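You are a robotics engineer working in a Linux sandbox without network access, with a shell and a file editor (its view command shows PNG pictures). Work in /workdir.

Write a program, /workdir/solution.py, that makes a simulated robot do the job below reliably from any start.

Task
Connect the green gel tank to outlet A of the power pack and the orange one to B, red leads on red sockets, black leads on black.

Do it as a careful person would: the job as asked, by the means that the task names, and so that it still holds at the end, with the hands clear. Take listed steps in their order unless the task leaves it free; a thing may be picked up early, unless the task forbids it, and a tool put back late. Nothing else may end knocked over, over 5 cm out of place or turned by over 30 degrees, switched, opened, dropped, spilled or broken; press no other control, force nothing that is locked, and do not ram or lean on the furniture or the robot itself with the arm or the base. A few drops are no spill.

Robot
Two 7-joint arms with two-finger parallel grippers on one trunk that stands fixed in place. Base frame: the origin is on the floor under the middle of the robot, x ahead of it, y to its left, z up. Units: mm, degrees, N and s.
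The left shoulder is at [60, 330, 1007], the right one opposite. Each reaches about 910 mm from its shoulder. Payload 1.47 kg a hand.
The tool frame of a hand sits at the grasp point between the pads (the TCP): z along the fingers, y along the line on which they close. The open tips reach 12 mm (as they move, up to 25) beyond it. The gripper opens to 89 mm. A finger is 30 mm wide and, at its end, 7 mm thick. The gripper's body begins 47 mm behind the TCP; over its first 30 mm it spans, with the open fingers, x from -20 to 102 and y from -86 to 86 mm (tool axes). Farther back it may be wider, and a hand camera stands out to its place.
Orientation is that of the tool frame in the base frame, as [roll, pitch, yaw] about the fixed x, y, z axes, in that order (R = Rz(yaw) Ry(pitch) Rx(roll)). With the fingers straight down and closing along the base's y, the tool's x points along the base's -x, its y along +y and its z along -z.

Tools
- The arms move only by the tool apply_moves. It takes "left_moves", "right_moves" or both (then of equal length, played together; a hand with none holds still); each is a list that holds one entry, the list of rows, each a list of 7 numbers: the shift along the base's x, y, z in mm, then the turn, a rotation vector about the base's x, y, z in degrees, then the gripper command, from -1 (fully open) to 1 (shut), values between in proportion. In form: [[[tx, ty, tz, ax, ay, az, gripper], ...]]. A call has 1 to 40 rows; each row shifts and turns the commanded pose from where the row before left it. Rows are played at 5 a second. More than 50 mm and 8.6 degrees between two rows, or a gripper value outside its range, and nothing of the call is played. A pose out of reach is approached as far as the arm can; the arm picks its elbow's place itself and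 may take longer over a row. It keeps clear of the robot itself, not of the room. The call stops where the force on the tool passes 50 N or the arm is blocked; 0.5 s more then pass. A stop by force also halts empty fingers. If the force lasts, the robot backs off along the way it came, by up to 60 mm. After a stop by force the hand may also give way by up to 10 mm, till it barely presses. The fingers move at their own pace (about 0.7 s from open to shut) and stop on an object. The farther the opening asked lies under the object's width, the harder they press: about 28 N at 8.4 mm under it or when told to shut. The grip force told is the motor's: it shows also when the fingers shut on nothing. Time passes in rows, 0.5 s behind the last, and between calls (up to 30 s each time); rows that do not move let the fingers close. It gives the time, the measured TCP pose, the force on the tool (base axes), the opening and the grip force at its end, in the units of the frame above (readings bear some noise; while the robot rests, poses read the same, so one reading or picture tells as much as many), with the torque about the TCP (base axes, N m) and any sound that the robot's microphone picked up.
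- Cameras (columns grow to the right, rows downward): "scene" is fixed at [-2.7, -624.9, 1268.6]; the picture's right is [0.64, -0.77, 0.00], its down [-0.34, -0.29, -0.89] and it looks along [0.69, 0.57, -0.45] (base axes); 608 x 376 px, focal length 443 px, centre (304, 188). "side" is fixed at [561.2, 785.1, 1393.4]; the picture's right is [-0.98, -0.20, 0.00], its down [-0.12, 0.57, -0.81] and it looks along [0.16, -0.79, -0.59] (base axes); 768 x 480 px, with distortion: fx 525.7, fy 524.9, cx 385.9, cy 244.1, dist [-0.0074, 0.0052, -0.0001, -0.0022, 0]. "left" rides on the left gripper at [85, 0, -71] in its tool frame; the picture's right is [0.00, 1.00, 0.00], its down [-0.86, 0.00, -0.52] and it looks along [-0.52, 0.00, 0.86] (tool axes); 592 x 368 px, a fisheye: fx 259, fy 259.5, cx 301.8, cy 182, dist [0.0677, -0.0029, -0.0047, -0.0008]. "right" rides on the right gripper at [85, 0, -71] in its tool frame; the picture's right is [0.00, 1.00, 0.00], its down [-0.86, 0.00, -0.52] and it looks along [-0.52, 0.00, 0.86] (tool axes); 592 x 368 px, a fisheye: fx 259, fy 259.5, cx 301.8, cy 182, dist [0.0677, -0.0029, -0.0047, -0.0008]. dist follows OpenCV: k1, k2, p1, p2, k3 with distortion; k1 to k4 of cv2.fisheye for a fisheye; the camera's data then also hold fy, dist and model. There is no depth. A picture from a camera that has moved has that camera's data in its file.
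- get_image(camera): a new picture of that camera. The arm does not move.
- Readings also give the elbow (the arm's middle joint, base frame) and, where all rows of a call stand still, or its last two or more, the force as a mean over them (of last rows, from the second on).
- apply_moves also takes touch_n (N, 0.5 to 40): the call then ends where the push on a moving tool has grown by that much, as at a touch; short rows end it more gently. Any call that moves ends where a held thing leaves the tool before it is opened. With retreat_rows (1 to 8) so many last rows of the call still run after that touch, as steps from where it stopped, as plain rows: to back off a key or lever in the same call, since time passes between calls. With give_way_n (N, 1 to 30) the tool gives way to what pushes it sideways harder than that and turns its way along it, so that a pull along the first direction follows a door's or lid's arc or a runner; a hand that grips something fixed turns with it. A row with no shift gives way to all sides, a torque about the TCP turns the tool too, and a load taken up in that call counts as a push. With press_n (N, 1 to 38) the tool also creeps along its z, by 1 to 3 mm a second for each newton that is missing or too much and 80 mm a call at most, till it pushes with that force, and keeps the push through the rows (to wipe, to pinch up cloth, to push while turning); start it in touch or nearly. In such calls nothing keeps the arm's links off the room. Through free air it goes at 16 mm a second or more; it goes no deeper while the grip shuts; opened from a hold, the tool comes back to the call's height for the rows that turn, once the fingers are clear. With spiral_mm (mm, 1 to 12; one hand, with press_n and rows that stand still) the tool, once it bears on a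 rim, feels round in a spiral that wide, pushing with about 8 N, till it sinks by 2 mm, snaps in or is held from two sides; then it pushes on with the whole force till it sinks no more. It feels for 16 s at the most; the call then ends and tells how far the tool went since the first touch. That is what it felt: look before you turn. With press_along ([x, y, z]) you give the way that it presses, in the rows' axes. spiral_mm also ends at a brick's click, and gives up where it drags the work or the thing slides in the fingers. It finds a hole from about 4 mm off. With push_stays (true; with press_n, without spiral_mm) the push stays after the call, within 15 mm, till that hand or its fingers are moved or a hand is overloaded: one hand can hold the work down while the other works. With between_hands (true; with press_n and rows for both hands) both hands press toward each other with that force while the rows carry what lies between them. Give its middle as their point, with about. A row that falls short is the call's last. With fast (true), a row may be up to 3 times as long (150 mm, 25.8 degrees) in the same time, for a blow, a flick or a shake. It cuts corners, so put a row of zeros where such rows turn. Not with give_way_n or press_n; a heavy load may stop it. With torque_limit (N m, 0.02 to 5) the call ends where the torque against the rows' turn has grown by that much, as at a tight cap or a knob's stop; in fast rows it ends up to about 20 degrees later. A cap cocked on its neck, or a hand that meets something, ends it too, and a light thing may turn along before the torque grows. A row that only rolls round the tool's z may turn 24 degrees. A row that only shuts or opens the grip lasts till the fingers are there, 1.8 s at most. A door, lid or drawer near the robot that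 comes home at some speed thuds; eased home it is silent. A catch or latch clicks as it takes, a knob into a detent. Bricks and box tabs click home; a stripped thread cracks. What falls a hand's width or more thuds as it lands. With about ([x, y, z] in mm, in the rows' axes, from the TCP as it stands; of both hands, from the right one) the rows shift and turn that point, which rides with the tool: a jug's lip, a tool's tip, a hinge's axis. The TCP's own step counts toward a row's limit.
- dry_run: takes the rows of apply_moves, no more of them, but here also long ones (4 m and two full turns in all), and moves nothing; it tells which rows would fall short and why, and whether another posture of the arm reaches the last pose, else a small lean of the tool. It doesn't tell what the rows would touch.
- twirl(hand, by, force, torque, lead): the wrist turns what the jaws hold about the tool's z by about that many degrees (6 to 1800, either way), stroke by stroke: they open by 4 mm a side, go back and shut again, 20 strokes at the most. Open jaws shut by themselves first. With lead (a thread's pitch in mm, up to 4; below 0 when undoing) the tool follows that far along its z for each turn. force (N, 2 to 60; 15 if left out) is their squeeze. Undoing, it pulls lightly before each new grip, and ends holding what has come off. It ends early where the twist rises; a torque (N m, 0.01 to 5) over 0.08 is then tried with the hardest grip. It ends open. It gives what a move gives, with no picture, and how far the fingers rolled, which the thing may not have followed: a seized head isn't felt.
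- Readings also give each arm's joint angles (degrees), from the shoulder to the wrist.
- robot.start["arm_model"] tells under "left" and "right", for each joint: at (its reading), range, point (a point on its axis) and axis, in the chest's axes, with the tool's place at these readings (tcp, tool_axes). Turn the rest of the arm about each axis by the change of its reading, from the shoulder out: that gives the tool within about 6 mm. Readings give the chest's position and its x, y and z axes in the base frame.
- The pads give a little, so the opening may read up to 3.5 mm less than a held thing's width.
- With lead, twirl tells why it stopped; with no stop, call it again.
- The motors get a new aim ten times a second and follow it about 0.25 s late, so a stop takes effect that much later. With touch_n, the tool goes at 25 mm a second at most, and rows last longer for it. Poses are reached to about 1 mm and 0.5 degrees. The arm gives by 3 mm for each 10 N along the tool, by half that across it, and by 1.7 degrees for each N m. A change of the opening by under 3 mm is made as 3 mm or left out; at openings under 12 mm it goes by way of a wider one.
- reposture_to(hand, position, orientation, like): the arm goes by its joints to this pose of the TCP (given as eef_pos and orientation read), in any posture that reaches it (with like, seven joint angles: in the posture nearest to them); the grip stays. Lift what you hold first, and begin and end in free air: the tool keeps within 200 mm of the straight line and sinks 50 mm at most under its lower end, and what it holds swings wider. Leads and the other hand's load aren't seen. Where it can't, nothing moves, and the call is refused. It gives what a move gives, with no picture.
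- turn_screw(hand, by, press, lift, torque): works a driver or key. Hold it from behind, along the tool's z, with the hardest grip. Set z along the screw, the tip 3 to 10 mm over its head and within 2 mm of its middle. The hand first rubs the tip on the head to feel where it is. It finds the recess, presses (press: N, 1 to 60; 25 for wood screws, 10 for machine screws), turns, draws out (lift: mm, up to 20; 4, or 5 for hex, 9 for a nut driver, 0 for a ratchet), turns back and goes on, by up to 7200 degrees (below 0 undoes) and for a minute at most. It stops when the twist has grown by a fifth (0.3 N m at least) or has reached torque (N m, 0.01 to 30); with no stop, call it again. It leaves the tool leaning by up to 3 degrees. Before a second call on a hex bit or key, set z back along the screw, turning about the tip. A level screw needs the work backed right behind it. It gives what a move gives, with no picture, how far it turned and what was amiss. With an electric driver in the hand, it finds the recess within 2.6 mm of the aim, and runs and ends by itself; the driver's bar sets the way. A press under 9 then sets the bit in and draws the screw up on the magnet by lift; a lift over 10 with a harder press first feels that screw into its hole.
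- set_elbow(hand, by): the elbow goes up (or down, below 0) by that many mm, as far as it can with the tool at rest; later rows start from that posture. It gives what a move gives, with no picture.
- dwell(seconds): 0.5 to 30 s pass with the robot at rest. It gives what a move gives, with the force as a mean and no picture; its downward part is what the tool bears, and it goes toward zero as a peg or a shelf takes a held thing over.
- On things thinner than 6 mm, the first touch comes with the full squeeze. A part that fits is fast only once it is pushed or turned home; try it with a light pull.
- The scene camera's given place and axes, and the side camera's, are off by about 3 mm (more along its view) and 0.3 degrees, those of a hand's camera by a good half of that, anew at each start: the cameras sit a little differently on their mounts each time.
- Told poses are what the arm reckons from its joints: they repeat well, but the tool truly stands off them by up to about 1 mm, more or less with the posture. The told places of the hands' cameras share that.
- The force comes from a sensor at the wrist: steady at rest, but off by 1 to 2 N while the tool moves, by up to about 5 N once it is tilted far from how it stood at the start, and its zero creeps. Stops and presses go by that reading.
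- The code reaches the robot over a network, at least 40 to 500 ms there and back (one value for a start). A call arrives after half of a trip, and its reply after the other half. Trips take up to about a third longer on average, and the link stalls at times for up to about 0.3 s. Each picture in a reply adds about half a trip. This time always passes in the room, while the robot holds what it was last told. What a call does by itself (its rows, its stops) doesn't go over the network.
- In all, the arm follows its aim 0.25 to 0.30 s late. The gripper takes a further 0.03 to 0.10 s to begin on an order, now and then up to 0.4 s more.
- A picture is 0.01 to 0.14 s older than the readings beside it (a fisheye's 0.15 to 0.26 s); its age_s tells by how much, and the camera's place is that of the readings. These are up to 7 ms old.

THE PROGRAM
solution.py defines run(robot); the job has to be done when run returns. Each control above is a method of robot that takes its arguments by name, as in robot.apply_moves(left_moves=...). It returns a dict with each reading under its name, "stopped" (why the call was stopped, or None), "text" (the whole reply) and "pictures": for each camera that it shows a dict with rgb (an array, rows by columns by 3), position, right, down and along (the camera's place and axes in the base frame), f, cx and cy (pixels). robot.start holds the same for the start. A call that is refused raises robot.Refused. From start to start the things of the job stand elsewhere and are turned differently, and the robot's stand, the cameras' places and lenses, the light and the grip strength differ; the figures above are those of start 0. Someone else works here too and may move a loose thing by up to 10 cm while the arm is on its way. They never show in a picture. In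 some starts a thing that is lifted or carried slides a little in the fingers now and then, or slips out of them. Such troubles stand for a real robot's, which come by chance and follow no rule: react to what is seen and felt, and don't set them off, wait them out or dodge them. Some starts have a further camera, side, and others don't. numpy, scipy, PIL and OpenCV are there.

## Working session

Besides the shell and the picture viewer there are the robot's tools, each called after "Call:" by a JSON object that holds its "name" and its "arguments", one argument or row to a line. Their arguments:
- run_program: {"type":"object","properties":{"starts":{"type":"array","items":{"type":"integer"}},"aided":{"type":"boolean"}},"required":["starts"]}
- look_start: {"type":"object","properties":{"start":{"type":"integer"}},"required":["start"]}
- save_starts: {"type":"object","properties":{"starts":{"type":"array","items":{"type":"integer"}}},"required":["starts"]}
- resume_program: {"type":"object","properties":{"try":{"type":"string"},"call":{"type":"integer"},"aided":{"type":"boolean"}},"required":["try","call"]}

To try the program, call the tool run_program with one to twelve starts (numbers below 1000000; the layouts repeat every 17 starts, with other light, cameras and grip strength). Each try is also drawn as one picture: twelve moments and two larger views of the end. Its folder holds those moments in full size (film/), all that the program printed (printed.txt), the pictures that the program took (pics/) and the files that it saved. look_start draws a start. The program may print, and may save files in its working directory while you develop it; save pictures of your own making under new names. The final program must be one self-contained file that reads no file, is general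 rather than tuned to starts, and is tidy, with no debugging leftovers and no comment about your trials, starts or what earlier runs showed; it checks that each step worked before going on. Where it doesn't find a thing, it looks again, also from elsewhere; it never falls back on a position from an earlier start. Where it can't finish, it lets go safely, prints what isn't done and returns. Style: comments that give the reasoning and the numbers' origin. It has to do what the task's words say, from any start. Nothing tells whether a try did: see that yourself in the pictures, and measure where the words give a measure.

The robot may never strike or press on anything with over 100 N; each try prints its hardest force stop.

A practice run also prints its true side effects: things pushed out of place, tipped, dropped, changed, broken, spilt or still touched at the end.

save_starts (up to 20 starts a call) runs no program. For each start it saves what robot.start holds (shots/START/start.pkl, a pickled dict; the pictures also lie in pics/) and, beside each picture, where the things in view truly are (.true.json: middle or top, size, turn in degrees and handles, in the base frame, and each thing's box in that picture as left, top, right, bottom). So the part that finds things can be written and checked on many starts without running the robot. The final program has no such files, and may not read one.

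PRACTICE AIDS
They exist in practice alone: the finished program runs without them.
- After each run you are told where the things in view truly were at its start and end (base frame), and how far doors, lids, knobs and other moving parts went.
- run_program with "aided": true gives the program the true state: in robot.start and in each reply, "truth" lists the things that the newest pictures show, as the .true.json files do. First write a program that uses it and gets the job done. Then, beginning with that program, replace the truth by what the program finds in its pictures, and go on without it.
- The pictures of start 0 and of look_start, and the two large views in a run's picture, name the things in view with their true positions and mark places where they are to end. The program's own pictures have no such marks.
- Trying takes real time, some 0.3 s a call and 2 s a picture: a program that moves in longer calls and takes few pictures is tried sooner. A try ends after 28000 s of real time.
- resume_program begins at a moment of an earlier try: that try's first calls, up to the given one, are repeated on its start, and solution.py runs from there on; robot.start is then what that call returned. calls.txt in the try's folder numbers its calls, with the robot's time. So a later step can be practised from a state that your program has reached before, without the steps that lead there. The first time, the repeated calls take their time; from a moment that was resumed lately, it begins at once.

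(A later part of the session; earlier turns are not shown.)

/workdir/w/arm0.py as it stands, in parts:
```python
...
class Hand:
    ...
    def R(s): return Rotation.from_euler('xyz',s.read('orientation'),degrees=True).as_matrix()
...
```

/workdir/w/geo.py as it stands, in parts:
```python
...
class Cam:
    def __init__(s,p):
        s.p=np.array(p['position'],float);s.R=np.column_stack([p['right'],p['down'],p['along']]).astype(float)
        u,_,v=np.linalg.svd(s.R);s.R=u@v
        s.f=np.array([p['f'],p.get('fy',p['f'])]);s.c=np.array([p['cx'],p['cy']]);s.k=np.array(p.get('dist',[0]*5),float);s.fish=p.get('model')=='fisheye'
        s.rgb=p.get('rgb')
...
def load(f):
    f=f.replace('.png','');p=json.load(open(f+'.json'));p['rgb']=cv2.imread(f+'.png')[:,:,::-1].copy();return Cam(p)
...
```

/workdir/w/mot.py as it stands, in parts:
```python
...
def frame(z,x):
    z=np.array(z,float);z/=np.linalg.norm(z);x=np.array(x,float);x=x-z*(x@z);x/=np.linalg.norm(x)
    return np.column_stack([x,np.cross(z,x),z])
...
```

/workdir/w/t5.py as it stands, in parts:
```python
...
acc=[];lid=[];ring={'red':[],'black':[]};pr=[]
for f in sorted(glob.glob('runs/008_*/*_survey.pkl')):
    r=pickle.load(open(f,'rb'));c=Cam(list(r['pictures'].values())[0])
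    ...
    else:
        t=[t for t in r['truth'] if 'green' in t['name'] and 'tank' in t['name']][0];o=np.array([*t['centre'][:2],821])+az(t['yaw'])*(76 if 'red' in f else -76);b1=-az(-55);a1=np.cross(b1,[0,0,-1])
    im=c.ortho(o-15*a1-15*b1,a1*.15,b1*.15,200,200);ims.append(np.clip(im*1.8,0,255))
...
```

View /workdir/w/m.png

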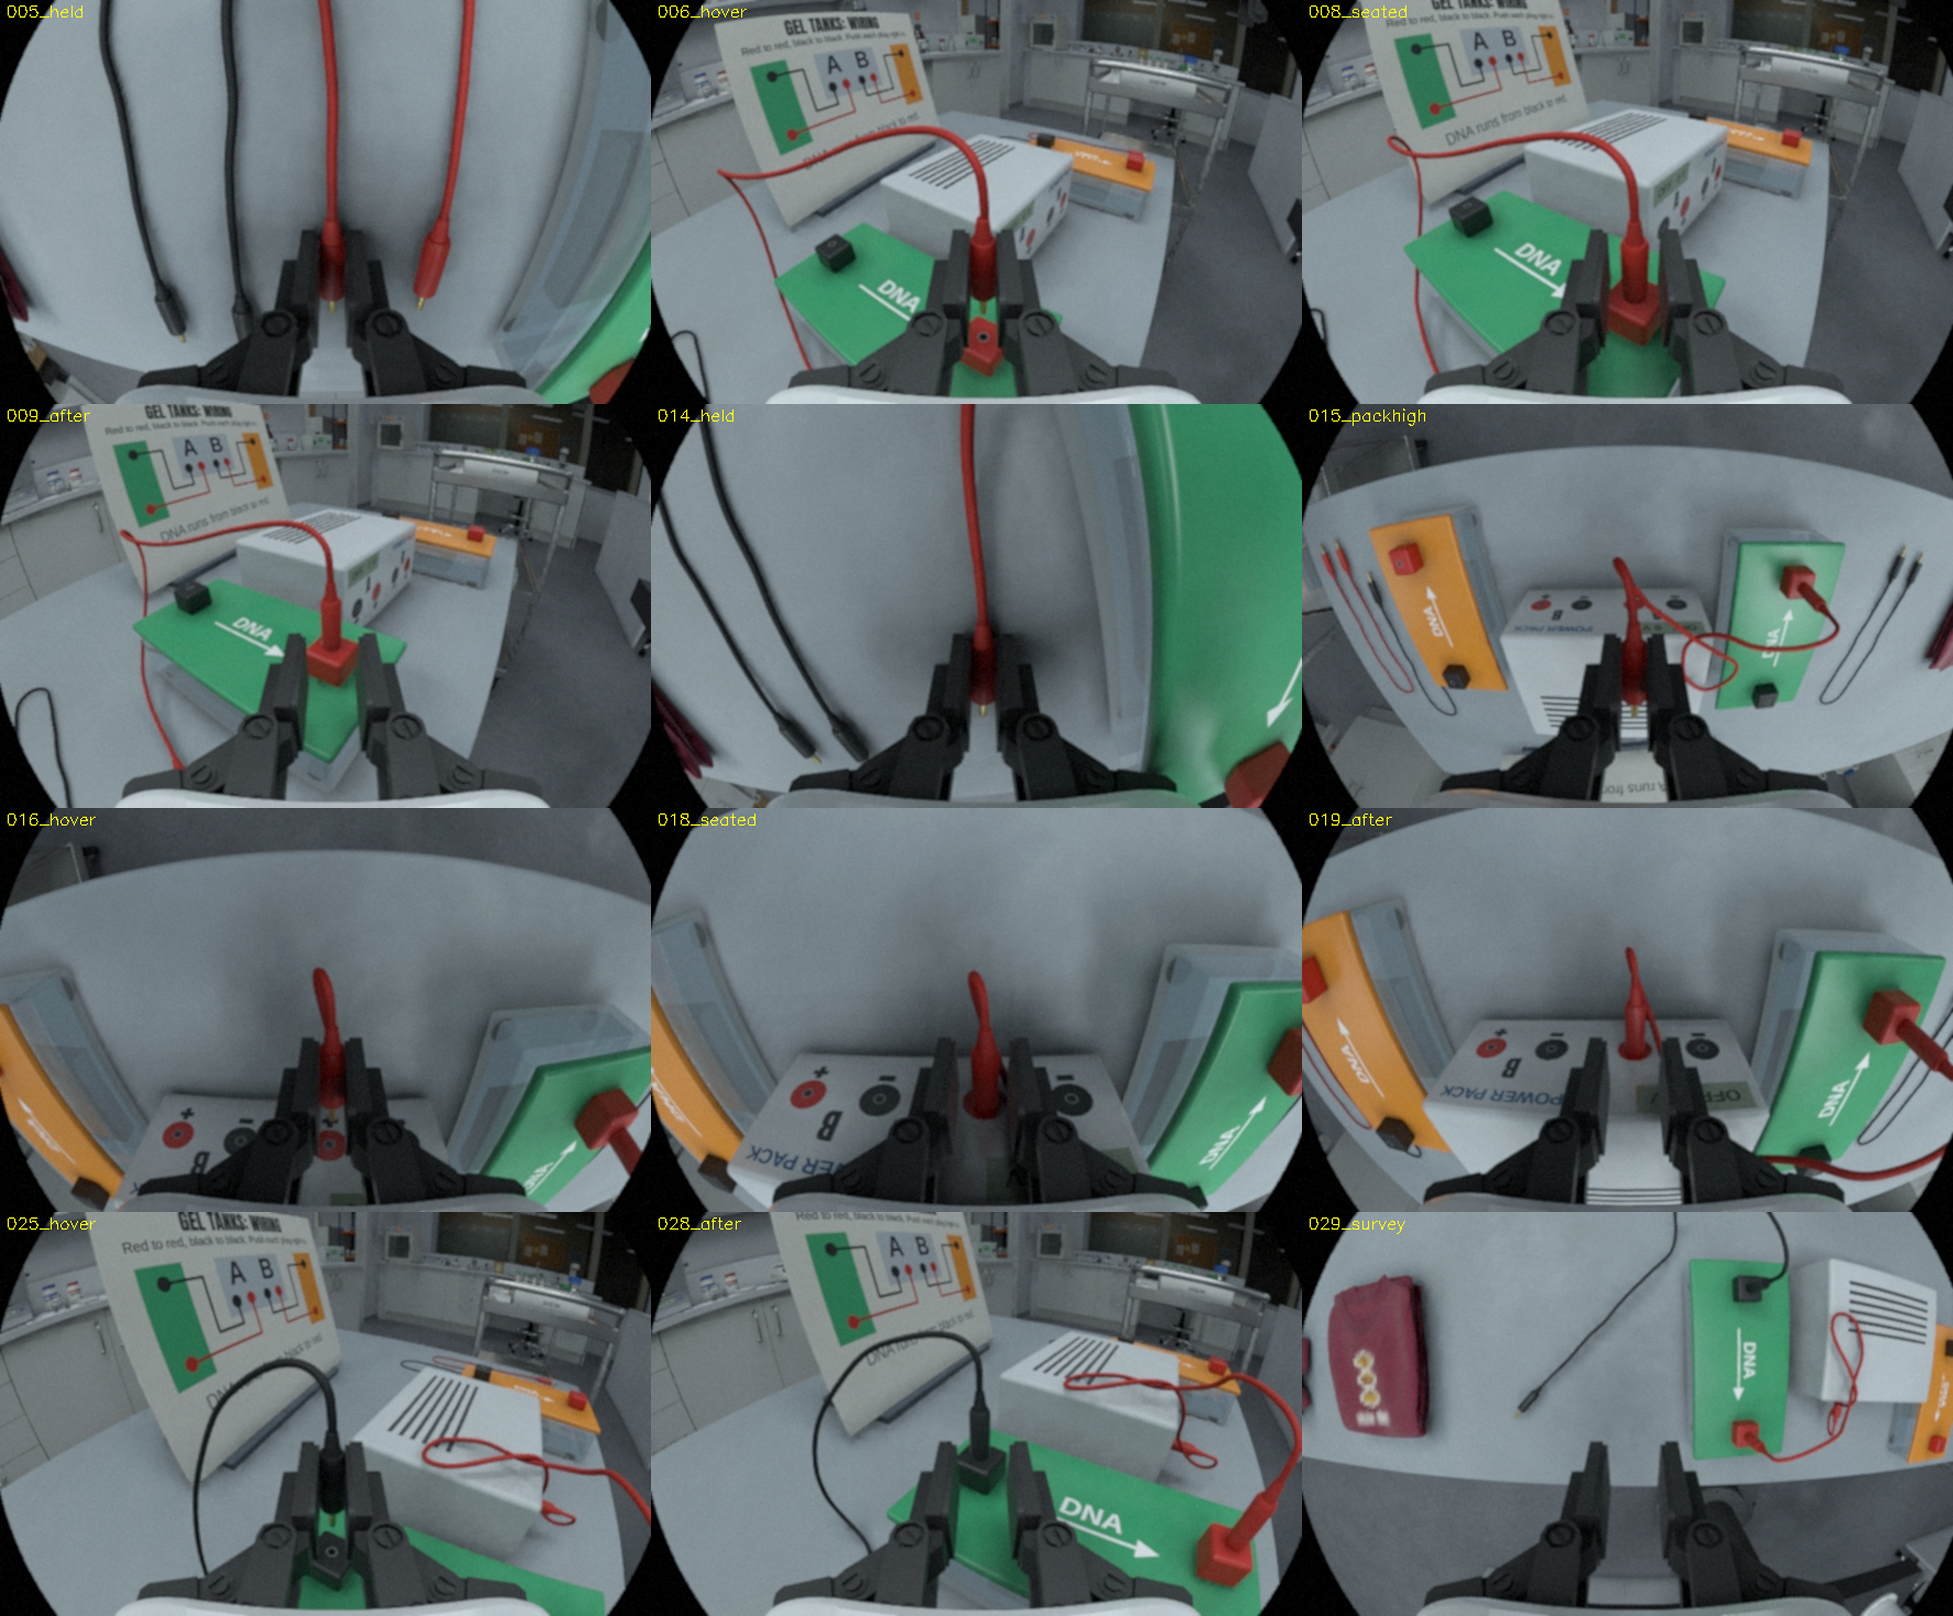

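```bash
cd /workdir; sed -i "s/t=\[t for t in r\['truth'\] if 'green' in t\['name'\] and 'tank' in t\['name'\]\]\[0\]/t=max([t for t in r['truth'] if 'tank' in t['name']],key=lambda t:t['centre'][1])/" w/t5.py; python3 w/t5.py >/dev/null && echo ok
```

```text
ok
```

View /workdir/w/m.png

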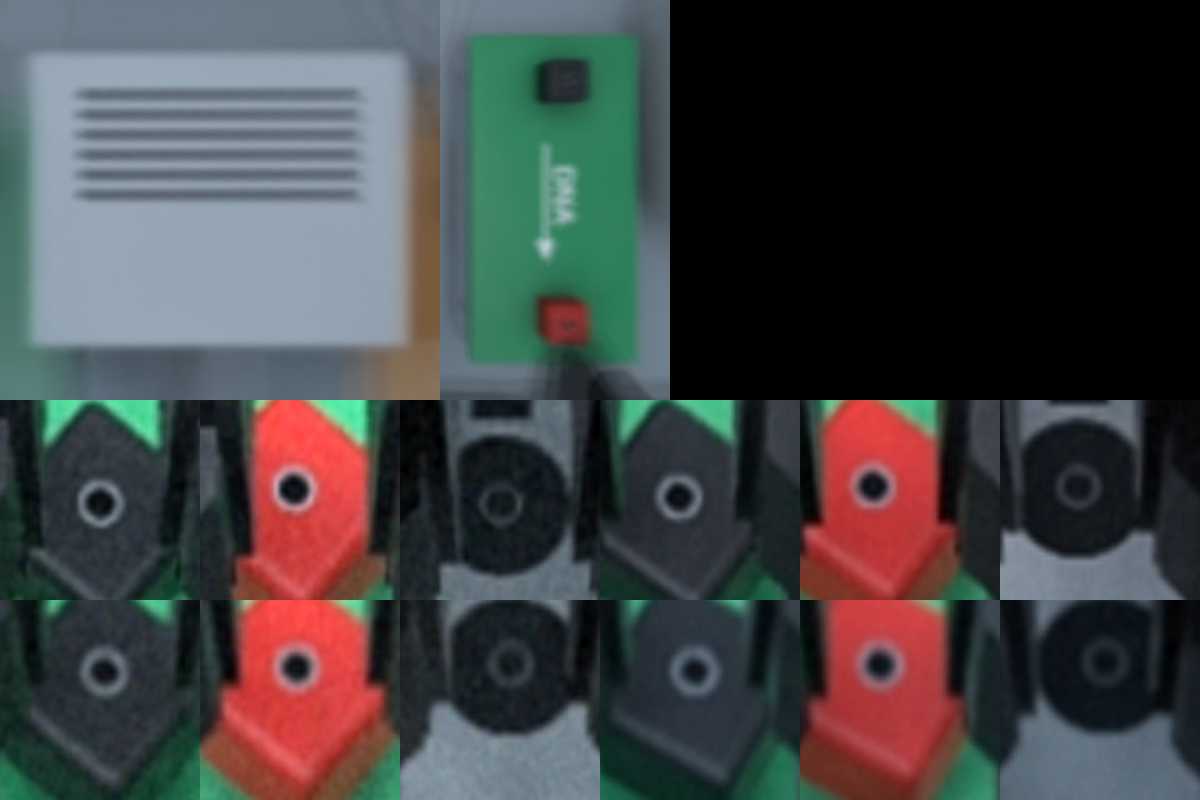

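```bash
cd /workdir; mkdir -p src; cat > src/10_head.py <<'E'
"""Wire two gel tanks to a power pack with four banana leads.

Each hand works the tank on its own side of the pack.  It takes a plug from the table across the
barrel, with its camera on the cable's side, so that pin and socket show between the fingers in one
picture and the camera's errors cancel.  A lead goes to the tank first and then to the pack, which
the other hand holds down.  Units: mm, degrees, N; base frame unless said otherwise.
"""
from collections import namedtuple

import cv2
import numpy as np
from scipy.ndimage import map_coordinates
from scipy.optimize import minimize
from scipy.spatial.transform import Rotation

X, Y, UP = np.eye(3)

# The equipment's sizes, measured in the hand cameras' pictures.  Heights count from the table.
TANK_HALF = (108, 55)
LID_TOP = 62
POST_TOP = 81
POST_ALONG = {'red': 76, 'black': -76}          # from the lid's middle, toward its red end
PACK_HALF = (75, 95)
PACK_TOP = 94
SOCKET_HEIGHT = 42
# Sockets to the left of the middle of the pack's face: outlet A (green tank), outlet B (orange).
SOCKET_LEFT = {('green', 'black'): 68, ('green', 'red'): 26,
               ('orange', 'black'): -26, ('orange', 'red'): -68}
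PIN = 16                # a plug is a 16 mm pin, a 32 mm barrel and a 10 mm sleeve
PLUG_RADIUS = 6
TIP_TO_MIDDLE = 29

# The gripper.  With the jaws nearly shut the fingertips stand 25 mm beyond the TCP.
FINGERTIP = 25
JAWS = 22               # 5 mm of play on each side of a barrel, and narrow enough between leads
# Outline of one finger and its links: (tool z, reach in y beyond the pad, half width in x).
FINGER = ((25, 7, 15), (8, 12, 15), (-22, 19, 15), (-37, 37, 15), (-50, 46, 31), (-77, 46, 31))

Pose = namedtuple('Pose', 'at heading')
Plug = namedtuple('Plug', 'at heading colour score crowd')     # heading: from pin to cable


class Trouble(Exception):
    """A step did not work out; the caller looks again and tries anew."""


def toward(heading):
    return np.array([np.cos(np.radians(heading)), np.sin(np.radians(heading)), 0.0])


def wrap(angle, near=0):
    """The angle, give or take whole turns, that lies within half a turn of `near`."""
    return (angle - near + 180) % 360 - 180 + near


def norm(vector):
    return float(np.linalg.norm(vector))


E
cat > src/20_see.py <<'E'
# ---------------------------------------------------------------------------------------- seeing

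def finger_points(width):
    """Corners of both fingers' outlines in the tool frame, one array for each finger."""
    return [np.array([(sx * half, side * (width / 2 + y), z) for z, reach, half in FINGER
                      for y in (0, reach) for sx in (-1, 1)]) for side in (-1, 1)]


class View:
    """A hand camera's picture with its fisheye model."""

    def __init__(self, picture, mount, width):
        self.eye = np.array(picture['position'], float)
        self.axes = np.column_stack([picture[k] for k in ('right', 'down', 'along')])
        self.focal = np.array([picture['f'], picture.get('fy', picture['f'])])
        self.centre = np.array([picture['cx'], picture['cy']])
        self.dist = np.array(picture['dist'], float)
        self.tool = self.axes @ mount[1].T
        self.tcp = self.eye - self.tool @ mount[0]
        # Table, floor and walls are grey, so the median tint of the picture is the colour cast.
        rgb = np.asarray(picture['rgb'], np.float32)
        lit = rgb[rgb.min(axis=2) > 25]
        self.rgb = rgb / np.median(lit / lit.mean(axis=1, keepdims=True), axis=0)
        # The black fingers look like black plugs, so what they cover counts as unseen.
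        self.open = np.ones(rgb.shape[:2], np.uint8)
        for finger in finger_points(width):
            for k in range(0, len(finger) - 4, 4):
                corners = self.pixels(self.tcp + finger[k:k + 8] @ self.tool.T)
                cv2.fillConvexPoly(self.open, cv2.convexHull(np.int32(corners)), 0)

    def pixels(self, points):
        q = (points - self.eye) @ self.axes
        off = np.hypot(q[..., 0], q[..., 1])
        angle = np.arctan2(off, q[..., 2])
        bent = angle * np.polyval([*self.dist[3::-1], 1], angle ** 2)
        pixels = q[..., :2] * (bent / np.maximum(off, 1e-9))[..., None] * self.focal + self.centre
        return np.where(angle[..., None] < 1.5, pixels, pixels * 9)     # the model ends near 90 deg

    def onto(self, point, plane, normal):
        """Where the line of sight through `point` meets the plane through `plane`."""
        ray = point - self.eye
        return self.eye + ray * ((plane - self.eye) @ normal) / (ray @ normal)


class Chart:
    """A view redrawn true to scale on a plane, with x down the rows and y along the columns."""

    def __init__(self, view, middle, half, step, axes=(X, Y)):
        self.middle, self.step, self.axes = np.array(middle, float), step, np.array(axes)
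        self.half = np.round(np.array(half) / step).astype(int)
        rows, columns = np.mgrid[-self.half[0]:self.half[0] + 1, -self.half[1]:self.half[1] + 1]
        points = self.middle + np.dstack([rows, columns]) * step @ self.axes
        pixels = view.pixels(points).astype(np.float32)
        rgb = cv2.remap(view.rgb, pixels, None, cv2.INTER_CUBIC, borderMode=cv2.BORDER_REPLICATE)
        # The offset keeps the grain in dark parts from showing as colour.
        self.red, self.green, self.blue = np.maximum(rgb, 0).transpose(2, 0, 1) + 6
        rim = np.linalg.norm((pixels - view.centre) / view.focal, axis=2) > 1.12    # lens's edge
        self.seen = (cv2.remap(view.open, pixels, None, cv2.INTER_NEAREST) > 0) & ~rim

    def darkness(self, widest):
        """0 to 1: how much darker than their surroundings things up to `widest` across are.

        Green is used because red and black leads are equally dark in it."""
        size = int(widest / self.step) | 1
        smooth = cv2.GaussianBlur(self.green, (0, 0), 1.2 / self.step)
        ground = cv2.morphologyEx(smooth, cv2.MORPH_CLOSE,
                                  cv2.getStructuringElement(cv2.MORPH_ELLIPSE, (size, size)))
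        return np.clip(1 - self.green / ground, 0, 1) * self.seen

    def offsets(self, pattern, turn):
        c, s = np.cos(np.radians(turn)), np.sin(np.radians(turn))
        return pattern[:, :2] @ [[c, s], [-s, c]] / self.step

    def read(self, layer, pattern, pose):
        """The layer's weighted sum under a pattern laid at the given pose."""
        spots = self.half + self.axes @ (pose.at - self.middle) / self.step \
            + self.offsets(pattern, pose.heading)
        return float(map_coordinates(layer, spots.T, order=1) @ pattern[:, 2])

    def matches(self, layers, turns, count=1, apart=0):
        """The best (score, pose) of a thing that is given as pairs of layer and pattern."""
        best = np.full(self.seen.shape, -np.inf, np.float32)
        best_turn = np.zeros_like(best)
        for turn in turns:
            total = 0
            for layer, pattern in layers:
                spots = np.round(self.offsets(pattern, turn)).astype(int)
                reach = np.abs(spots).max(axis=0)
                kernel = np.zeros(2 * reach + 1, np.float32)
                np.add.at(kernel, tuple((spots + reach).T), pattern[:, 2])
                total = total + cv2.filter2D(np.float32(layer), -1, kernel,
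                                             borderType=cv2.BORDER_CONSTANT)
            best_turn[total > best] = turn
            best = np.maximum(best, total)

        def pose(x):
            return Pose(self.middle + x[:2] @ self.axes, x[2] if len(turns) > 1 else turns[0])

        found = []
        for _ in range(count):
            peak = np.unravel_index(best.argmax(), best.shape)
            start = np.r_[(peak - self.half) * self.step, best_turn[peak]]
            fit = minimize(lambda x: -sum(self.read(*layer, pose(x)) for layer in layers), start,
                           method='Nelder-Mead', options={
                               'xatol': 0.05, 'initial_simplex': start + np.vstack(
                                   [np.zeros(3), np.diag([self.step, self.step, 3])])})
            found.append((-fit.fun, pose(fit.x)))
            cv2.circle(best, (int(peak[1]), int(peak[0])), int(apart / self.step), -9, -1)
        return found


def patch(xs, ys, weight, pitch=1.0):
    """Points (x, y, weight) that fill a rectangle and share the weight."""
    x, y = np.meshgrid(*(np.linspace(a, b, int(abs(b - a) / pitch) + 1) for a, b in (xs, ys)))
    return np.column_stack([x.ravel(), y.ravel(), np.full(x.size, weight / x.size)])


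def both_sides(xs, ys, weight, pitch=1.0):
    half = patch(xs, ys, weight / 2, pitch)
    return np.vstack([half, half * [1, -1, 1]])


def circle(radii, weight):
    return np.array([(*r * toward(a)[:2], weight / 24 / len(radii))
                     for r in radii for a in range(0, 360, 15)])


def excess(a, b):
    """By how much one colour channel outweighs another, whatever the brightness."""
    return (a - b) / (a + b)


def lid_pattern():
    """The whole lid, and a 6 mm band on each side of its edge that pins the edge down."""
    long, wide = TANK_HALF
    parts = [patch((-long, long), (-wide, wide), 0.5, 4)]
    for offset, weight in ((-1, 0.125), (1, -0.125)):
        band = np.array([1, 6]) * offset
        ends = patch(long + band, (-wide, wide), weight / 2, 2)
        parts += [both_sides((-long, long), wide + band, weight, 2), ends, ends * [-1, 1, 1]]
    return np.vstack(parts)


def find_tank(view, colour, middle, half):
    """Score (1: all of it in plain view) and pose of a lid in the plane of `middle`.

    The heading points to the red post."""
    chart = Chart(view, middle, half, 2)
    warm, yellow = excess(chart.red, chart.green), excess(chart.green, chart.blue)
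    # The lids reach 0.25 in this measure, their glow on the white pack 0.08.
    tint = np.minimum(warm if colour == 'orange' else -warm, yellow)
    lid = np.clip((tint - 0.12) / 0.05, -1, 1) * chart.seen
    score, tank = chart.matches([(lid, lid_pattern())], range(-90, 90, 4))[0]
    redness = {}
    for heading in (tank.heading, tank.heading + 180):
        post = tank.at + POST_ALONG['red'] * toward(heading) + (POST_TOP - LID_TOP) * UP
        top = Chart(view, post, (9, 9), 1)
        redness[heading] = np.median(excess(top.red, top.green))
    return score, Pose(tank.at, wrap(max(redness, key=redness.get)))


def find_pack(view, middle, half):
    """Score and pose of the pack's top; the heading points from its face to its back.

    It is known by its vents: six dark lines of 140 mm, from 3 to 53 mm behind the middle."""
    chart = Chart(view, middle, half, 1.25)
    vents = [patch((x - 1, x + 1), (-68, 68), 1 / 6) for x in range(3, 54, 10)]
    ribs = [patch((x - 1, x + 1), (-68, 68), -1 / 7) for x in range(-2, 59, 10)]
    plain = [both_sides((0, 56), (72, 80), -0.15), both_sides((0, 56), (60, 68), 0.15),
             patch((-14, -4), (-68, 68), -0.2), patch((60, 68), (-68, 68), -0.2)]
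    return chart.matches([(chart.darkness(9), np.vstack(vents + ribs + plain))],
                         range(-45, 46, 2))[0]


# A plug as seen from above, about its middle, with x from the pin to the cable.
BARREL = np.vstack([patch((-11, 17), (-4.5, 4.5), 1), both_sides((-11, 17), (8, 11), -0.8)])
ENDS = np.vstack([both_sides((-26, -15), (3.5, 6), -0.3), patch((20, 40), (-1.5, 1.5), 0.2),
                  both_sides((26, 40), (5, 8), -0.2)])
BRASS = np.vstack([patch((-27, -15), (-1.2, 1.2), 1), both_sides((-27, -15), (4, 6), -1)])
FINGER_ROOM = both_sides((-10, 23), (8.5, 19), 1)


def find_plugs(view, middle, half):
    """The free plugs that lie in the level plane through `middle`, the plainest first."""
    chart = Chart(view, middle, half, 1)
    dark = chart.darkness(25)
    brass = np.clip(excess(np.minimum(chart.red, chart.green), chart.blue), 0, 0.3) * chart.seen
    layers = [(dark, np.vstack([BARREL, ENDS])), (brass, BRASS)]
    plugs = []
    for score, pose in chart.matches(layers, range(-180, 180, 10), count=8, apart=11):
        core = patch((-9, 15), (-3, 3), 1)
        redness = chart.read(excess(chart.red, chart.green), core, pose)
        # A barrel is 0.5 darker than the table, and its pin 0.1 or more yellower.
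        plain = chart.read(dark, BARREL, pose) > 0.3 and chart.read(brass, BRASS, pose) > 0.04
        if plain and all(norm(pose.at - other.at) > 9 for other in plugs):
            plugs.append(Plug(*pose, 'red' if redness > 0.25 else 'black', score,
                              chart.read(np.float32(dark > 0.4), FINGER_ROOM, pose)))
    return sorted(plugs, key=lambda plug: -plug.score)


def find_hole(view, guess, inward):
    """Score, place and colour of the empty socket near `guess`, on a face square to `inward`.

    Its mouth is a light ring, 2.9 mm in radius, round a dark hole."""
    across = view.tool[:, 1] - inward * (view.tool[:, 1] @ inward)
    across /= norm(across)
    chart = Chart(view, guess, (20, 17), 0.3, (np.cross(inward, across), across))
    light = np.log(cv2.GaussianBlur(chart.green + chart.blue, (0, 0), 1))
    # Each quarter of the ring has to be lighter than both sides of it; no edge or letter is.
    ring = np.vstack([circle([2.6, 2.9, 3.2], 1), circle([0.6, 1.2], -0.5), circle([4.6, 5.2], -0.5)])
    best = (-1, None, None)
    for _, pose in chart.matches([(light, ring)], [0], count=12, apart=3):
        quarters = [4 * chart.read(light, ring[np.arange(len(ring)) % 24 // 6 == k], pose)
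                    for k in range(4)]
        rim = [chart.read(light, [spot] * np.array([1, 1, 0]) + UP, pose) for spot in circle([5], 1)]
        score = min(quarters) - np.std(rim)
        if score > best[0] and chart.read(np.float32(chart.seen), circle([5], 1), pose) > 0.5:
            redness = chart.read(excess(chart.red, chart.green), circle([5, 6], 1), pose)
            best = (score, pose.at, 'red' if redness > 0.25 else 'black')
    return best


E
cat > w/dv.py <<'E'
import sys,pickle,glob,numpy as np,cv2,time
exec(open('/workdir/src/10_head.py').read()+open('/workdir/src/20_see.py').read())
def mount_of(s,h):
    p=s['pictures'][h];R=Rotation.from_euler('xyz',s[h+'_orientation'],degrees=True).as_matrix()
    return R.T@(p['position']-np.array(s[h+'_eef_pos'])),R.T@np.column_stack([p[k] for k in('right','down','along')])
def view(f,w):
    r=pickle.load(open(f,'rb'));h=list(r['pictures'])[0];st=int(f.split('_start')[1].split('/')[0])%17
    return View(r['pictures'][h],mount_of(pickle.load(open(f'/workdir/shots/{st}/start.pkl','rb')),h),w),r['truth']
def show(ch,g=1): return np.clip(np.dstack([ch.blue,ch.green,ch.red])*g,0,255).astype(np.uint8)
E
cat > w/t6.py <<'E'
exec(open('w/dv.py').read())
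print([np.round(mount_of(pickle.load(open(f'shots/{i}/start.pkl','rb')),'left')[0],1).tolist() for i in range(17)])
rows=[]
for tag in('held','hover'):
    ims=[]
    for f in sorted(glob.glob(f'runs/007*/*_{tag}.pkl')):
        v,T=view(f,11.5)
        ch=Chart(v,v.tcp+v.tool@[-15,0,20.5],(55,15),.2,(-v.tool[:,0],v.tool[:,1]));im=show(ch,1.8)
        im[int((35.5-15+55)/.2),:20]=255
        im[cv2.Canny(ch.seen.astype(np.uint8)*255,1,1)>0]=(0,255,255);ims.append(im)
    rows.append(np.hstack(ims))
cv2.imwrite('w/m.png',np.vstack(rows))
E
python3 w/t6.py
```

```text
[[84.7, -0.2, -71.5], [85.0, 0.2, -71.4], [84.5, -0.3, -71.7], [84.8, -0.8, -71.3], [84.5, -0.4, -71.8], [85.6, -0.1, -71.7], [85.2, 0.5, -71.5], [85.6, 0.5, -71.7], [84.6, 0.1, -71.5], [84.7, 0.5, -72.0], [85.2, 0.3, -71.5], [85.2, 0.1, -71.4], [84.7, 0.4, -71.6], [85.4, 0.5, -71.4], [84.5, 0.4, -71.9], [85.3, 0.5, -71.6], [85.3, 0.4, -71.2]]
```

View /workdir/w/m.png

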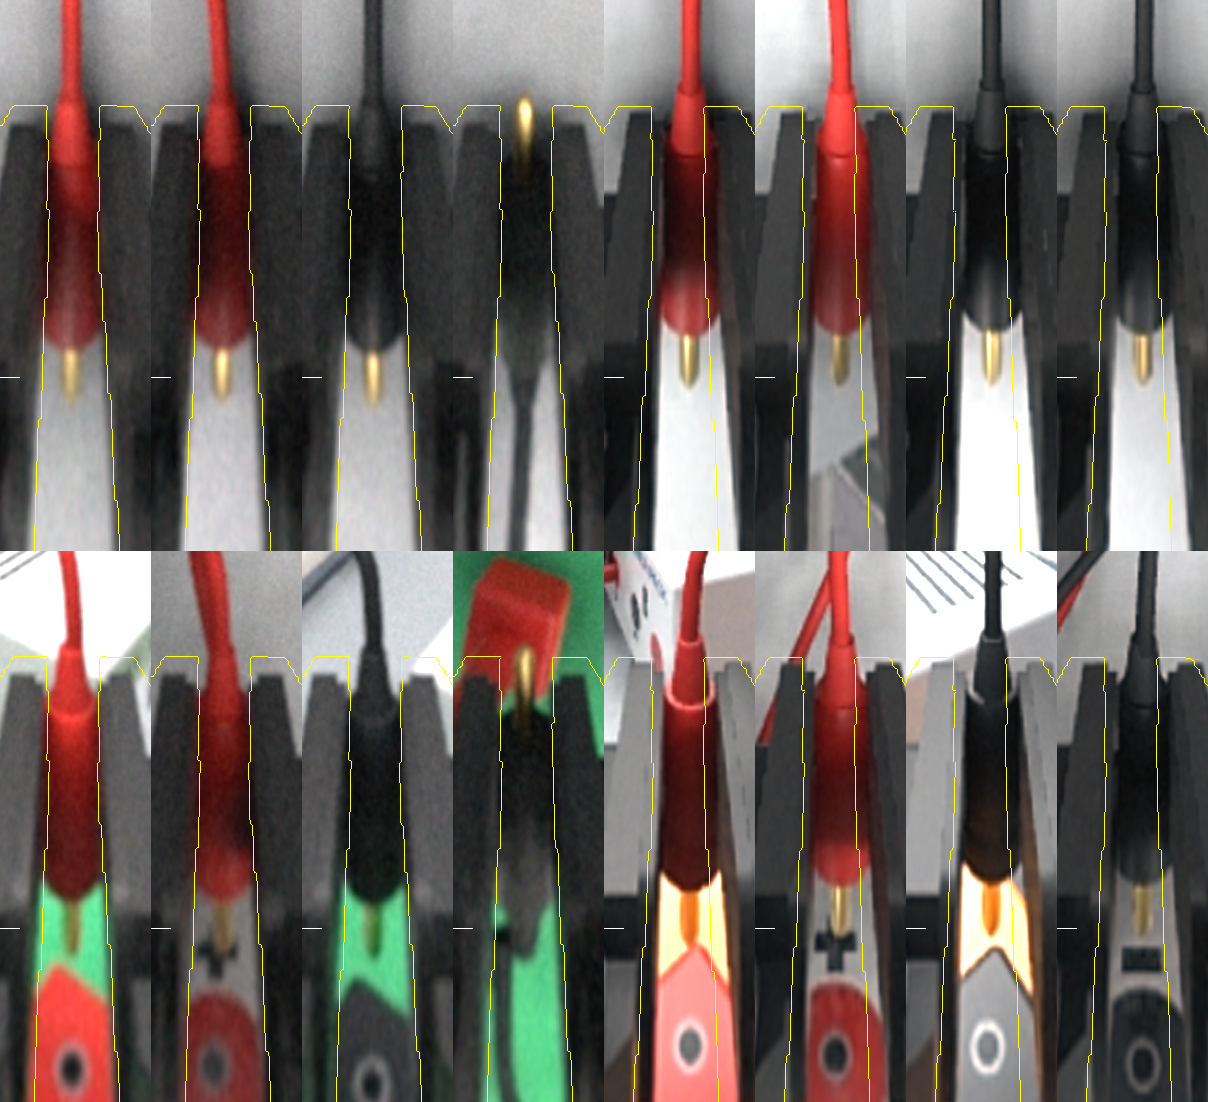

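```bash
cd /workdir; python3 - <<'E'
s=open('src/20_see.py').read()
s=s.replace("""                cv2.fillConvexPoly(self.open, cv2.convexHull(np.int32(corners)), 0)
""","""                cv2.fillConvexPoly(self.open, cv2.convexHull(np.int32(corners)), 0)
        self.open = cv2.erode(self.open, np.ones((9, 9), np.uint8))     # the mount's error: 4 px
""")
s=s.replace("""        if score > best[0] and chart.read(np.float32(chart.seen), circle([5], 1), pose) > 0.5:""","""        if score > best[0]:""")
s+='''def find_tip(view, guess):
    """Score and place of the held pin's tip, both it and `guess` in the tool frame.

    One view leaves its depth open: it is taken to lie at the guess's tool z."""
    chart = Chart(view, view.tcp + view.tool @ guess, (20, 9), 0.3, view.tool.T[:2])
    # Brass mirrors what is round it, but is always warmer than what it is seen against.
    warmth = excess(chart.red, chart.blue)
    end = np.vstack([patch((0.3, 4), (-1, 1), 1, 0.5), patch((-4, -0.3), (-1, 1), -1, 0.5)])
    sides = [np.vstack([patch((2, 7), (-1, 1), 1, 0.5), patch((2, 7), ys, -1, 0.5)])
             for ys in ((3, 4), (-4, -3))]
    best = (-1, None)
    for _, pose in chart.matches([(warmth, np.vstack([end, end, *sides]))], [0], count=6, apart=3):
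        score = min(chart.read(warmth, pattern, pose) for pattern in (end, *sides))
        tip = view.tool.T @ (pose.at - view.tcp)
        if score > best[0] and abs(tip[1]) < 4.5:
            best = (score, tip)
    return best


'''
open('src/20_see.py','w').write(s)
E
cat > w/t7.py <<'E'
exec(open('w/dv.py').read())
np.set_printoptions(precision=1,suppress=True,linewidth=200)
what=sys.argv[1]
if what=='rigid':
  for f in sorted(glob.glob('runs/008_*/*_survey.pkl'))+sorted(glob.glob('runs/007_*/*_survey.pkl')):
    v,T=view(f,88.8 if '008_s' in f else 22);t0=time.time()
    col='green' if v.eye[1]>0 else 'orange'
    s,k=find_tank(v,col,[680,v.eye[1],802],(300,400));t=min([t for t in T if 'tank' in t['name']],key=lambda t:abs(t['centre'][1]-v.eye[1]))
    s2,p=find_pack(v,[700,v.eye[1]-np.sign(v.eye[1])*300,834],(220,260));q=[t for t in T if 'pack' in t['name']][0]
    print(f[5:-4].ljust(26),'tank %.2f'%s,(k.at-t['centre'])[:2],'%.1f'%wrap(k.heading-t['yaw']),' pack %.2f'%s2,(p.at-q['centre'])[:2],'%.1f'%wrap(p.heading-q['yaw']-90),'%.1fs'%(time.time()-t0))
if what=='plug':
  for f in sorted(glob.glob('runs/008_*/*_survey.pkl'))+sorted(glob.glob('runs/007_*/*_survey.pkl'))+sorted(glob.glob('runs/008_*/*_near?.pkl')):
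    near='near' in f
    v,T=view(f,88.8 if '008_s' in f and not near else 22);t0=time.time()
    P=find_plugs(v,[v.tcp[0]+25*near,v.tcp[1],746],(100,100) if near else (260,330));out=[]
    Q=[t for t in T if 'plug' in t['name'] and t['centre'][2]<755 and abs(t['centre'][1]-v.tcp[1])<(60 if near else 300) and abs(t['centre'][0]-v.tcp[0]-25)<(60 if near else 300)]
    for p in P:
        t=min([t for t in T if 'plug' in t['name']],key=lambda t:norm(p.at-t['centre']));e=p.at-t['centre']
        if norm(e)<8 and p.colour in t['name']:
            out.append('%.2f(%.1f,%.1f,%.0f)%s'%(p.score,e@toward(p.heading),e@toward(p.heading+90),wrap(p.heading-t['yaw']-90),'c%.2f'%p.crowd if p.crowd>.02 else ''));Q=[q for q in Q if q is not t]
        else: out.append('FALSE %.2f %s %s'%(p.score,p.colour,p.at[:2]))
    print(f[9:-4].replace('start','').ljust(17),*out,*['MISS %s'%q['centre'] for q in Q])
if what=='hole':
  for f in sorted(glob.glob('runs/008_*/*hover*.pkl'))+sorted(glob.glob('runs/007_*/*_hover.pkl'))+sorted(glob.glob('runs/007_*/*_held.pkl')):
    v,T=view(f,12);g=v.tcp+v.tool@[-61,0,20.5];s,at,c=find_hole(v,g,-v.tool[:,0]);s2,tip=find_tip(v,np.array([-35.5,0,20.5]))
    print(f[9:-4].replace('start','').ljust(20),'%.2f'%s,(v.tool.T@(at-g))[1:],c,'  tip %.2f'%s2,tip)
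E
python3 w/t7.py rigid; python3 w/t7.py hole | awk 'NR%2==1 || /3\//'
```

```text
008_start1/left_survey     tank 0.62 [-2.3  0.5] -0.2  pack 0.59 [-2.8 -0.7] -0.2 0.4s
008_start1/right_survey    tank 0.60 [-0.2  0.6] 1.1  pack 0.48 [-1.4  0.1] 0.2 0.4s
008_start11/left_survey    tank 0.65 [-2.1 -2.4] 0.1  pack 0.57 [-2.  -4.5] -0.5 0.4s
008_start11/right_survey   tank 0.63 [ 0.1 -2.5] 0.2  pack 0.52 [-0.7 -1.7] -0.3 0.4s
008_start12/left_survey    tank 0.61 [-1.9  3.3] -0.7  pack 0.56 [-1.   2.3] -0.0 0.4s
008_start12/right_survey   tank 0.67 [ 1.6 -1.6] 0.6  pack 0.40 [ 1.9 -0.2] -0.1 0.4s
008_start14/left_survey    tank 0.63 [-0.9  3.3] -0.4  pack 0.50 [0.4 0.5] 0.3 0.4s
008_start14/right_survey   tank 0.69 [0.8 0.9] 0.2  pack 0.54 [1.4 3.9] 0.2 0.4s
008_start15/left_survey    tank 0.59 [0.6 1.5] 179.0  pack 0.44 [ 0.  -1.5] -0.5 0.4s
008_start15/right_survey   tank 0.68 [ 1.7 -2. ] 0.5  pack 0.50 [ 2.3 -0. ] -0.4 0.4s
008_start16/left_survey    tank 0.64 [ 0.  -1.3] 0.0  pack 0.45 [ 0.9 -3.9] 0.2 0.4s
008_start16/right_survey   tank 0.69 [1.9 0.2] 0.6  pack 0.60 [1.7 2.9] 0.3 0.4s
008_start2/left_survey     tank 0.62 [0.5 0.8] -0.1  pack 0.47 [ 1.2 -1.9] 0.1 0.4s
008_start2/right_survey    tank 0.67 [-1.3  2.4] 0.4  pack 0.55 [-1.7  3. ] 0.2 0.4s
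008_start4/left_survey     tank 0.57 [-1.1  4.7] 0.4  pack 0.55 [-1.5  5.2] 0.2 0.4s
008_start4/right_survey    tank 0.62 [-1.3  0.2] 0.2  pack 0.39 [-1.9  1.9] 0.2 0.4s
008_start6/left_survey     tank 0.59 [0.2 2. ] 0.6  pack 0.51 [2.1 2.6] 0.2 0.4s
008_start6/right_survey    tank 0.63 [-2.3 -1.9] -0.1  pack 0.55 [-2.6 -4.4] 0.1 0.4s
008_start7/left_survey     tank 0.61 [-3.5 -0.3] 0.1  pack 0.59 [-3.7 -3.5] -0.5 0.4s
008_start7/right_survey    tank 0.63 [ 1.7 -1.1] 0.2  pack 0.50 [1.7 0.8] -0.4 0.4s
008_start9/left_survey     tank 0.55 [-0.3  4.4] 0.1  pack 0.44 [0.7 5.6] 0.5 0.4s
008_start9/right_survey    tank 0.68 [0.4 0.3] 0.3  pack 0.54 [-0.2  3.3] 0.3 0.4s
007_start3/001_survey      tank 0.65 [-0.8  0.6] 0.4  pack 0.45 [-0.3 -1.4] 0.2 0.4s
007_start3/010_survey      tank 0.55 [-0.4  1.6] 0.3  pack 0.45 [ 0.8 -1.3] 0.3 0.4s
007_start3/020_survey      tank 0.64 [-0.2  1.1] 0.5  pack 0.44 [ 0.6 -1.5] 0.5 0.4s
007_start3/029_survey      tank 0.63 [-1.1 -0.1] 0.2  pack 0.43 [-0.4 -3.4] 0.2 0.4s
007_start3/039_survey      tank 0.74 [ 1.  -0.7] 0.3  pack 0.28 [-0.4  0.8] 0.8 0.4s
007_start3/048_survey      tank 0.78 [ 1.3 -1. ] 0.3  pack 0.29 [-0.4  0.3] 0.7 0.4s
007_start3/058_survey      tank 0.79 [ 1.4 -0.6] 0.3  pack 0.22 [1.  1.4] 0.3 0.4s
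007_start3/067_survey      tank 0.78 [ 0.4 -0.9] 0.7  pack 0.22 [-2.2  0.8] 1.0 0.4s
1/left_hoverblack    0.90 [ 0.7 -1.9] black   tip 0.08 [-30.6  -3.3  20.5]Traceback (most recent call last):
  File "/workdir/w/t7.py", line 26, in <module>
    print(f[9:-4].replace('start','').ljust(20),'%.2f'%s,(v.tool.T@(at-g))[1:],c,'  tip %.2f'%s2,tip)
                                                                    ~~^~
TypeError: unsupported operand type(s) for -: 'NoneType' and 'float'
```

```bash
cd /workdir; time python3 w/t7.py plug > w/o.txt; head -30 w/o.txt; tail -n +31 w/o.txt | grep -c . ; tail -n +31 w/o.txt | grep "FALSE\|MISS"; tail -8 w/o.txt
```

```text
1/left_survey     0.72(-0.1,-0.2,-1) 0.71(-0.3,-0.4,-1) 0.70(-0.9,0.4,-0) 0.70(-1.7,0.1,-0)
1/right_survey    0.73(1.7,1.5,0) 0.71(2.3,1.4,0) 0.65(3.2,1.3,0) MISS [683.0, -505.0, 746.0]
11/left_survey    0.71(-0.9,-2.8,-1) 0.70(-1.9,-2.6,-0) 0.69(0.1,-3.1,-1) 0.68(-0.9,-3.3,-0)
11/right_survey   0.74(0.2,-2.1,0) 0.73(0.5,-1.7,0) FALSE 0.66 black [ 715.4 -124.1] MISS [606.0, -388.0, 746.0] MISS [600.0, -432.0, 746.0]
12/left_survey    0.72(-1.0,2.7,0) 0.70(-2.4,2.6,0) 0.68(1.6,2.3,0) 0.66(1.5,2.4,1)c0.08
12/right_survey   FALSE 0.68 black [ 760.4 -114.5] 0.66(2.0,-0.7,0) 0.65(1.4,-0.8,0) MISS [646.0, -417.0, 746.0] MISS [645.0, -462.0, 746.0]
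14/left_survey    0.70(1.9,3.9,-0) 0.69(1.4,3.2,-0) 0.63(-0.8,2.3,0) 0.62(-1.2,2.9,-0)
14/right_survey   0.76(2.4,2.5,-0) 0.71(2.2,2.0,0) 0.71(2.8,1.0,0) MISS [622.0, -409.0, 746.0]
15/left_survey    0.64(2.5,-0.7,-1) 0.64(2.0,0.2,-0) 0.63(2.9,0.2,0) 0.60(3.8,-1.0,-1)
15/right_survey   0.71(0.6,-1.8,-0) 0.70(0.8,-1.6,-0) 0.65(1.4,-3.1,-0) MISS [669.0, -439.0, 746.0]
16/left_survey    0.66(0.7,-2.1,-0) 0.64(1.8,-0.9,-0) 0.64(2.6,-1.1,-0) 0.62(1.1,-2.2,-1)
16/right_survey   0.80(2.1,0.7,-0) 0.76(2.1,0.2,-0) MISS [592.0, -365.0, 746.0] MISS [588.0, -410.0, 746.0]
2/left_survey     0.70(1.7,1.9,-0) 0.69(1.5,2.0,-0) 0.68(3.0,-0.3,-0) MISS [636.0, 300.0, 746.0]
2/right_survey    0.78(-1.4,3.7,-1) 0.75(-1.3,3.5,-1) 0.69(-1.4,3.8,1) 0.67(-1.2,4.7,0)
4/left_survey     0.72(0.9,2.3,-1) 0.71(1.1,2.3,-0) 0.67(0.8,3.4,-0) 0.67(-0.2,2.9,-0)
4/right_survey    0.69(0.5,1.7,-0) 0.60(1.3,1.8,-0)c0.06 0.60(0.6,1.9,-0) 0.59(0.4,1.6,-1)
6/left_survey     0.68(3.5,-1.0,-1) 0.67(3.6,-1.3,-1) 0.65(4.0,-0.9,0) 0.64(4.0,-0.8,-0)
6/right_survey    0.77(-0.2,0.4,-0) 0.75(-1.1,0.7,-1) 0.72(-0.2,2.0,-0) MISS [644.0, -385.0, 746.0]
7/left_survey     0.72(-3.1,-0.2,-1) 0.71(-2.7,-0.1,-1) 0.70(-3.3,-1.0,-1) 0.69(-3.5,-0.7,-1)
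7/right_survey    0.73(1.9,-0.6,-1) 0.72(1.5,-0.1,-0) 0.68(3.1,0.3,-0) 0.65(3.2,0.1,-1)
9/left_survey     0.68(2.4,1.5,0) 0.66(3.2,2.8,0) 0.65(3.2,1.0,0) 0.62(2.3,2.3,0)
9/right_survey    0.75(1.7,1.7,-0) 0.70(0.2,2.3,-0) MISS [657.0, -349.0, 746.0] MISS [560.0, -407.0, 746.0]
3/001_survey      0.64(-1.1,-0.3,-1) 0.63(-1.7,-0.1,-0) 0.60(-0.2,-0.2,0) 0.59(-1.1,-0.0,-0)
3/010_survey      0.64(-0.4,0.0,-1) 0.62(-0.6,0.3,0) 0.61(-0.7,0.3,0) FALSE 0.61 red [561.8 158. ] FALSE 0.54 red [613.4 121.8]
3/020_survey      0.66(-1.3,0.7,-1) 0.64(-2.2,0.6,-0) FALSE 0.58 red [560.8 158. ]
3/029_survey      0.65(-2.4,-1.0,179) FALSE 0.57 red [560.  156.4]
3/039_survey      0.76(0.1,0.5,-1) 0.74(1.1,-0.4,-1) 0.67(-0.1,-0.4,-0) MISS [591.0, -394.0, 746.0]
3/048_survey      0.77(0.8,0.5,-1) FALSE 0.73 red [527.1 -75.8] FALSE 0.71 red [535.3 -85.7] 0.66(1.8,0.4,-0)c0.08 MISS [592.0, -404.0, 746.0]
3/058_survey      0.76(0.7,0.8,-1) FALSE 0.76 red [529.  -74.2] FALSE 0.74 red [674.  -32.3] 0.72(1.6,0.5,-1)
3/067_survey      0.77(1.2,0.0,0) FALSE 0.76 red [673.  -33.7] FALSE 0.74 red [527.7 -74.8]
44
11/left_near1     0.74(-2.9,-3.5,-0) 0.74(-1.3,-3.9,-1) 0.73(-3.1,-3.7,0) FALSE 0.53 red [695.8 280.7]
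9/right_near1     0.72(-0.8,0.6,-0) 0.68(0.0,1.1,0) FALSE 0.45 black [ 614.5 -355.9]
7/left_near0      0.75(-2.8,0.5,-2) 0.74(-4.3,-0.4,-0) 0.70(-4.0,-0.1,-1)
7/left_near1      0.76(-4.3,0.2,-1) 0.73(-4.2,0.1,-2) 0.71(-4.8,-0.6,0)
7/right_near0     0.78(1.6,-0.5,-2) 0.76(2.5,-0.4,-1) 0.64(2.7,1.0,-0)
7/right_near1     0.73(2.6,-0.5,-2) 0.70(2.6,0.1,-1) 0.69(1.5,-1.9,-2)c0.05
9/left_near0      0.73(0.4,2.0,1) 0.72(1.0,-0.1,-0) 0.70(1.3,-1.4,-1) 0.69(0.3,0.9,0)
9/left_near1      0.75(1.0,3.8,1) 0.74(0.6,3.0,1) 0.73(0.6,2.1,0) 0.72(1.1,1.2,-0)
9/right_near0     0.78(-1.3,1.5,-2) 0.58(0.2,1.9,-1)c0.16
9/right_near1     0.72(-0.8,0.6,-0) 0.68(0.0,1.1,0) FALSE 0.45 black [ 614.5 -355.9]
real	0m29.445s
user	0m29.337s
sys	0m0.396s
```

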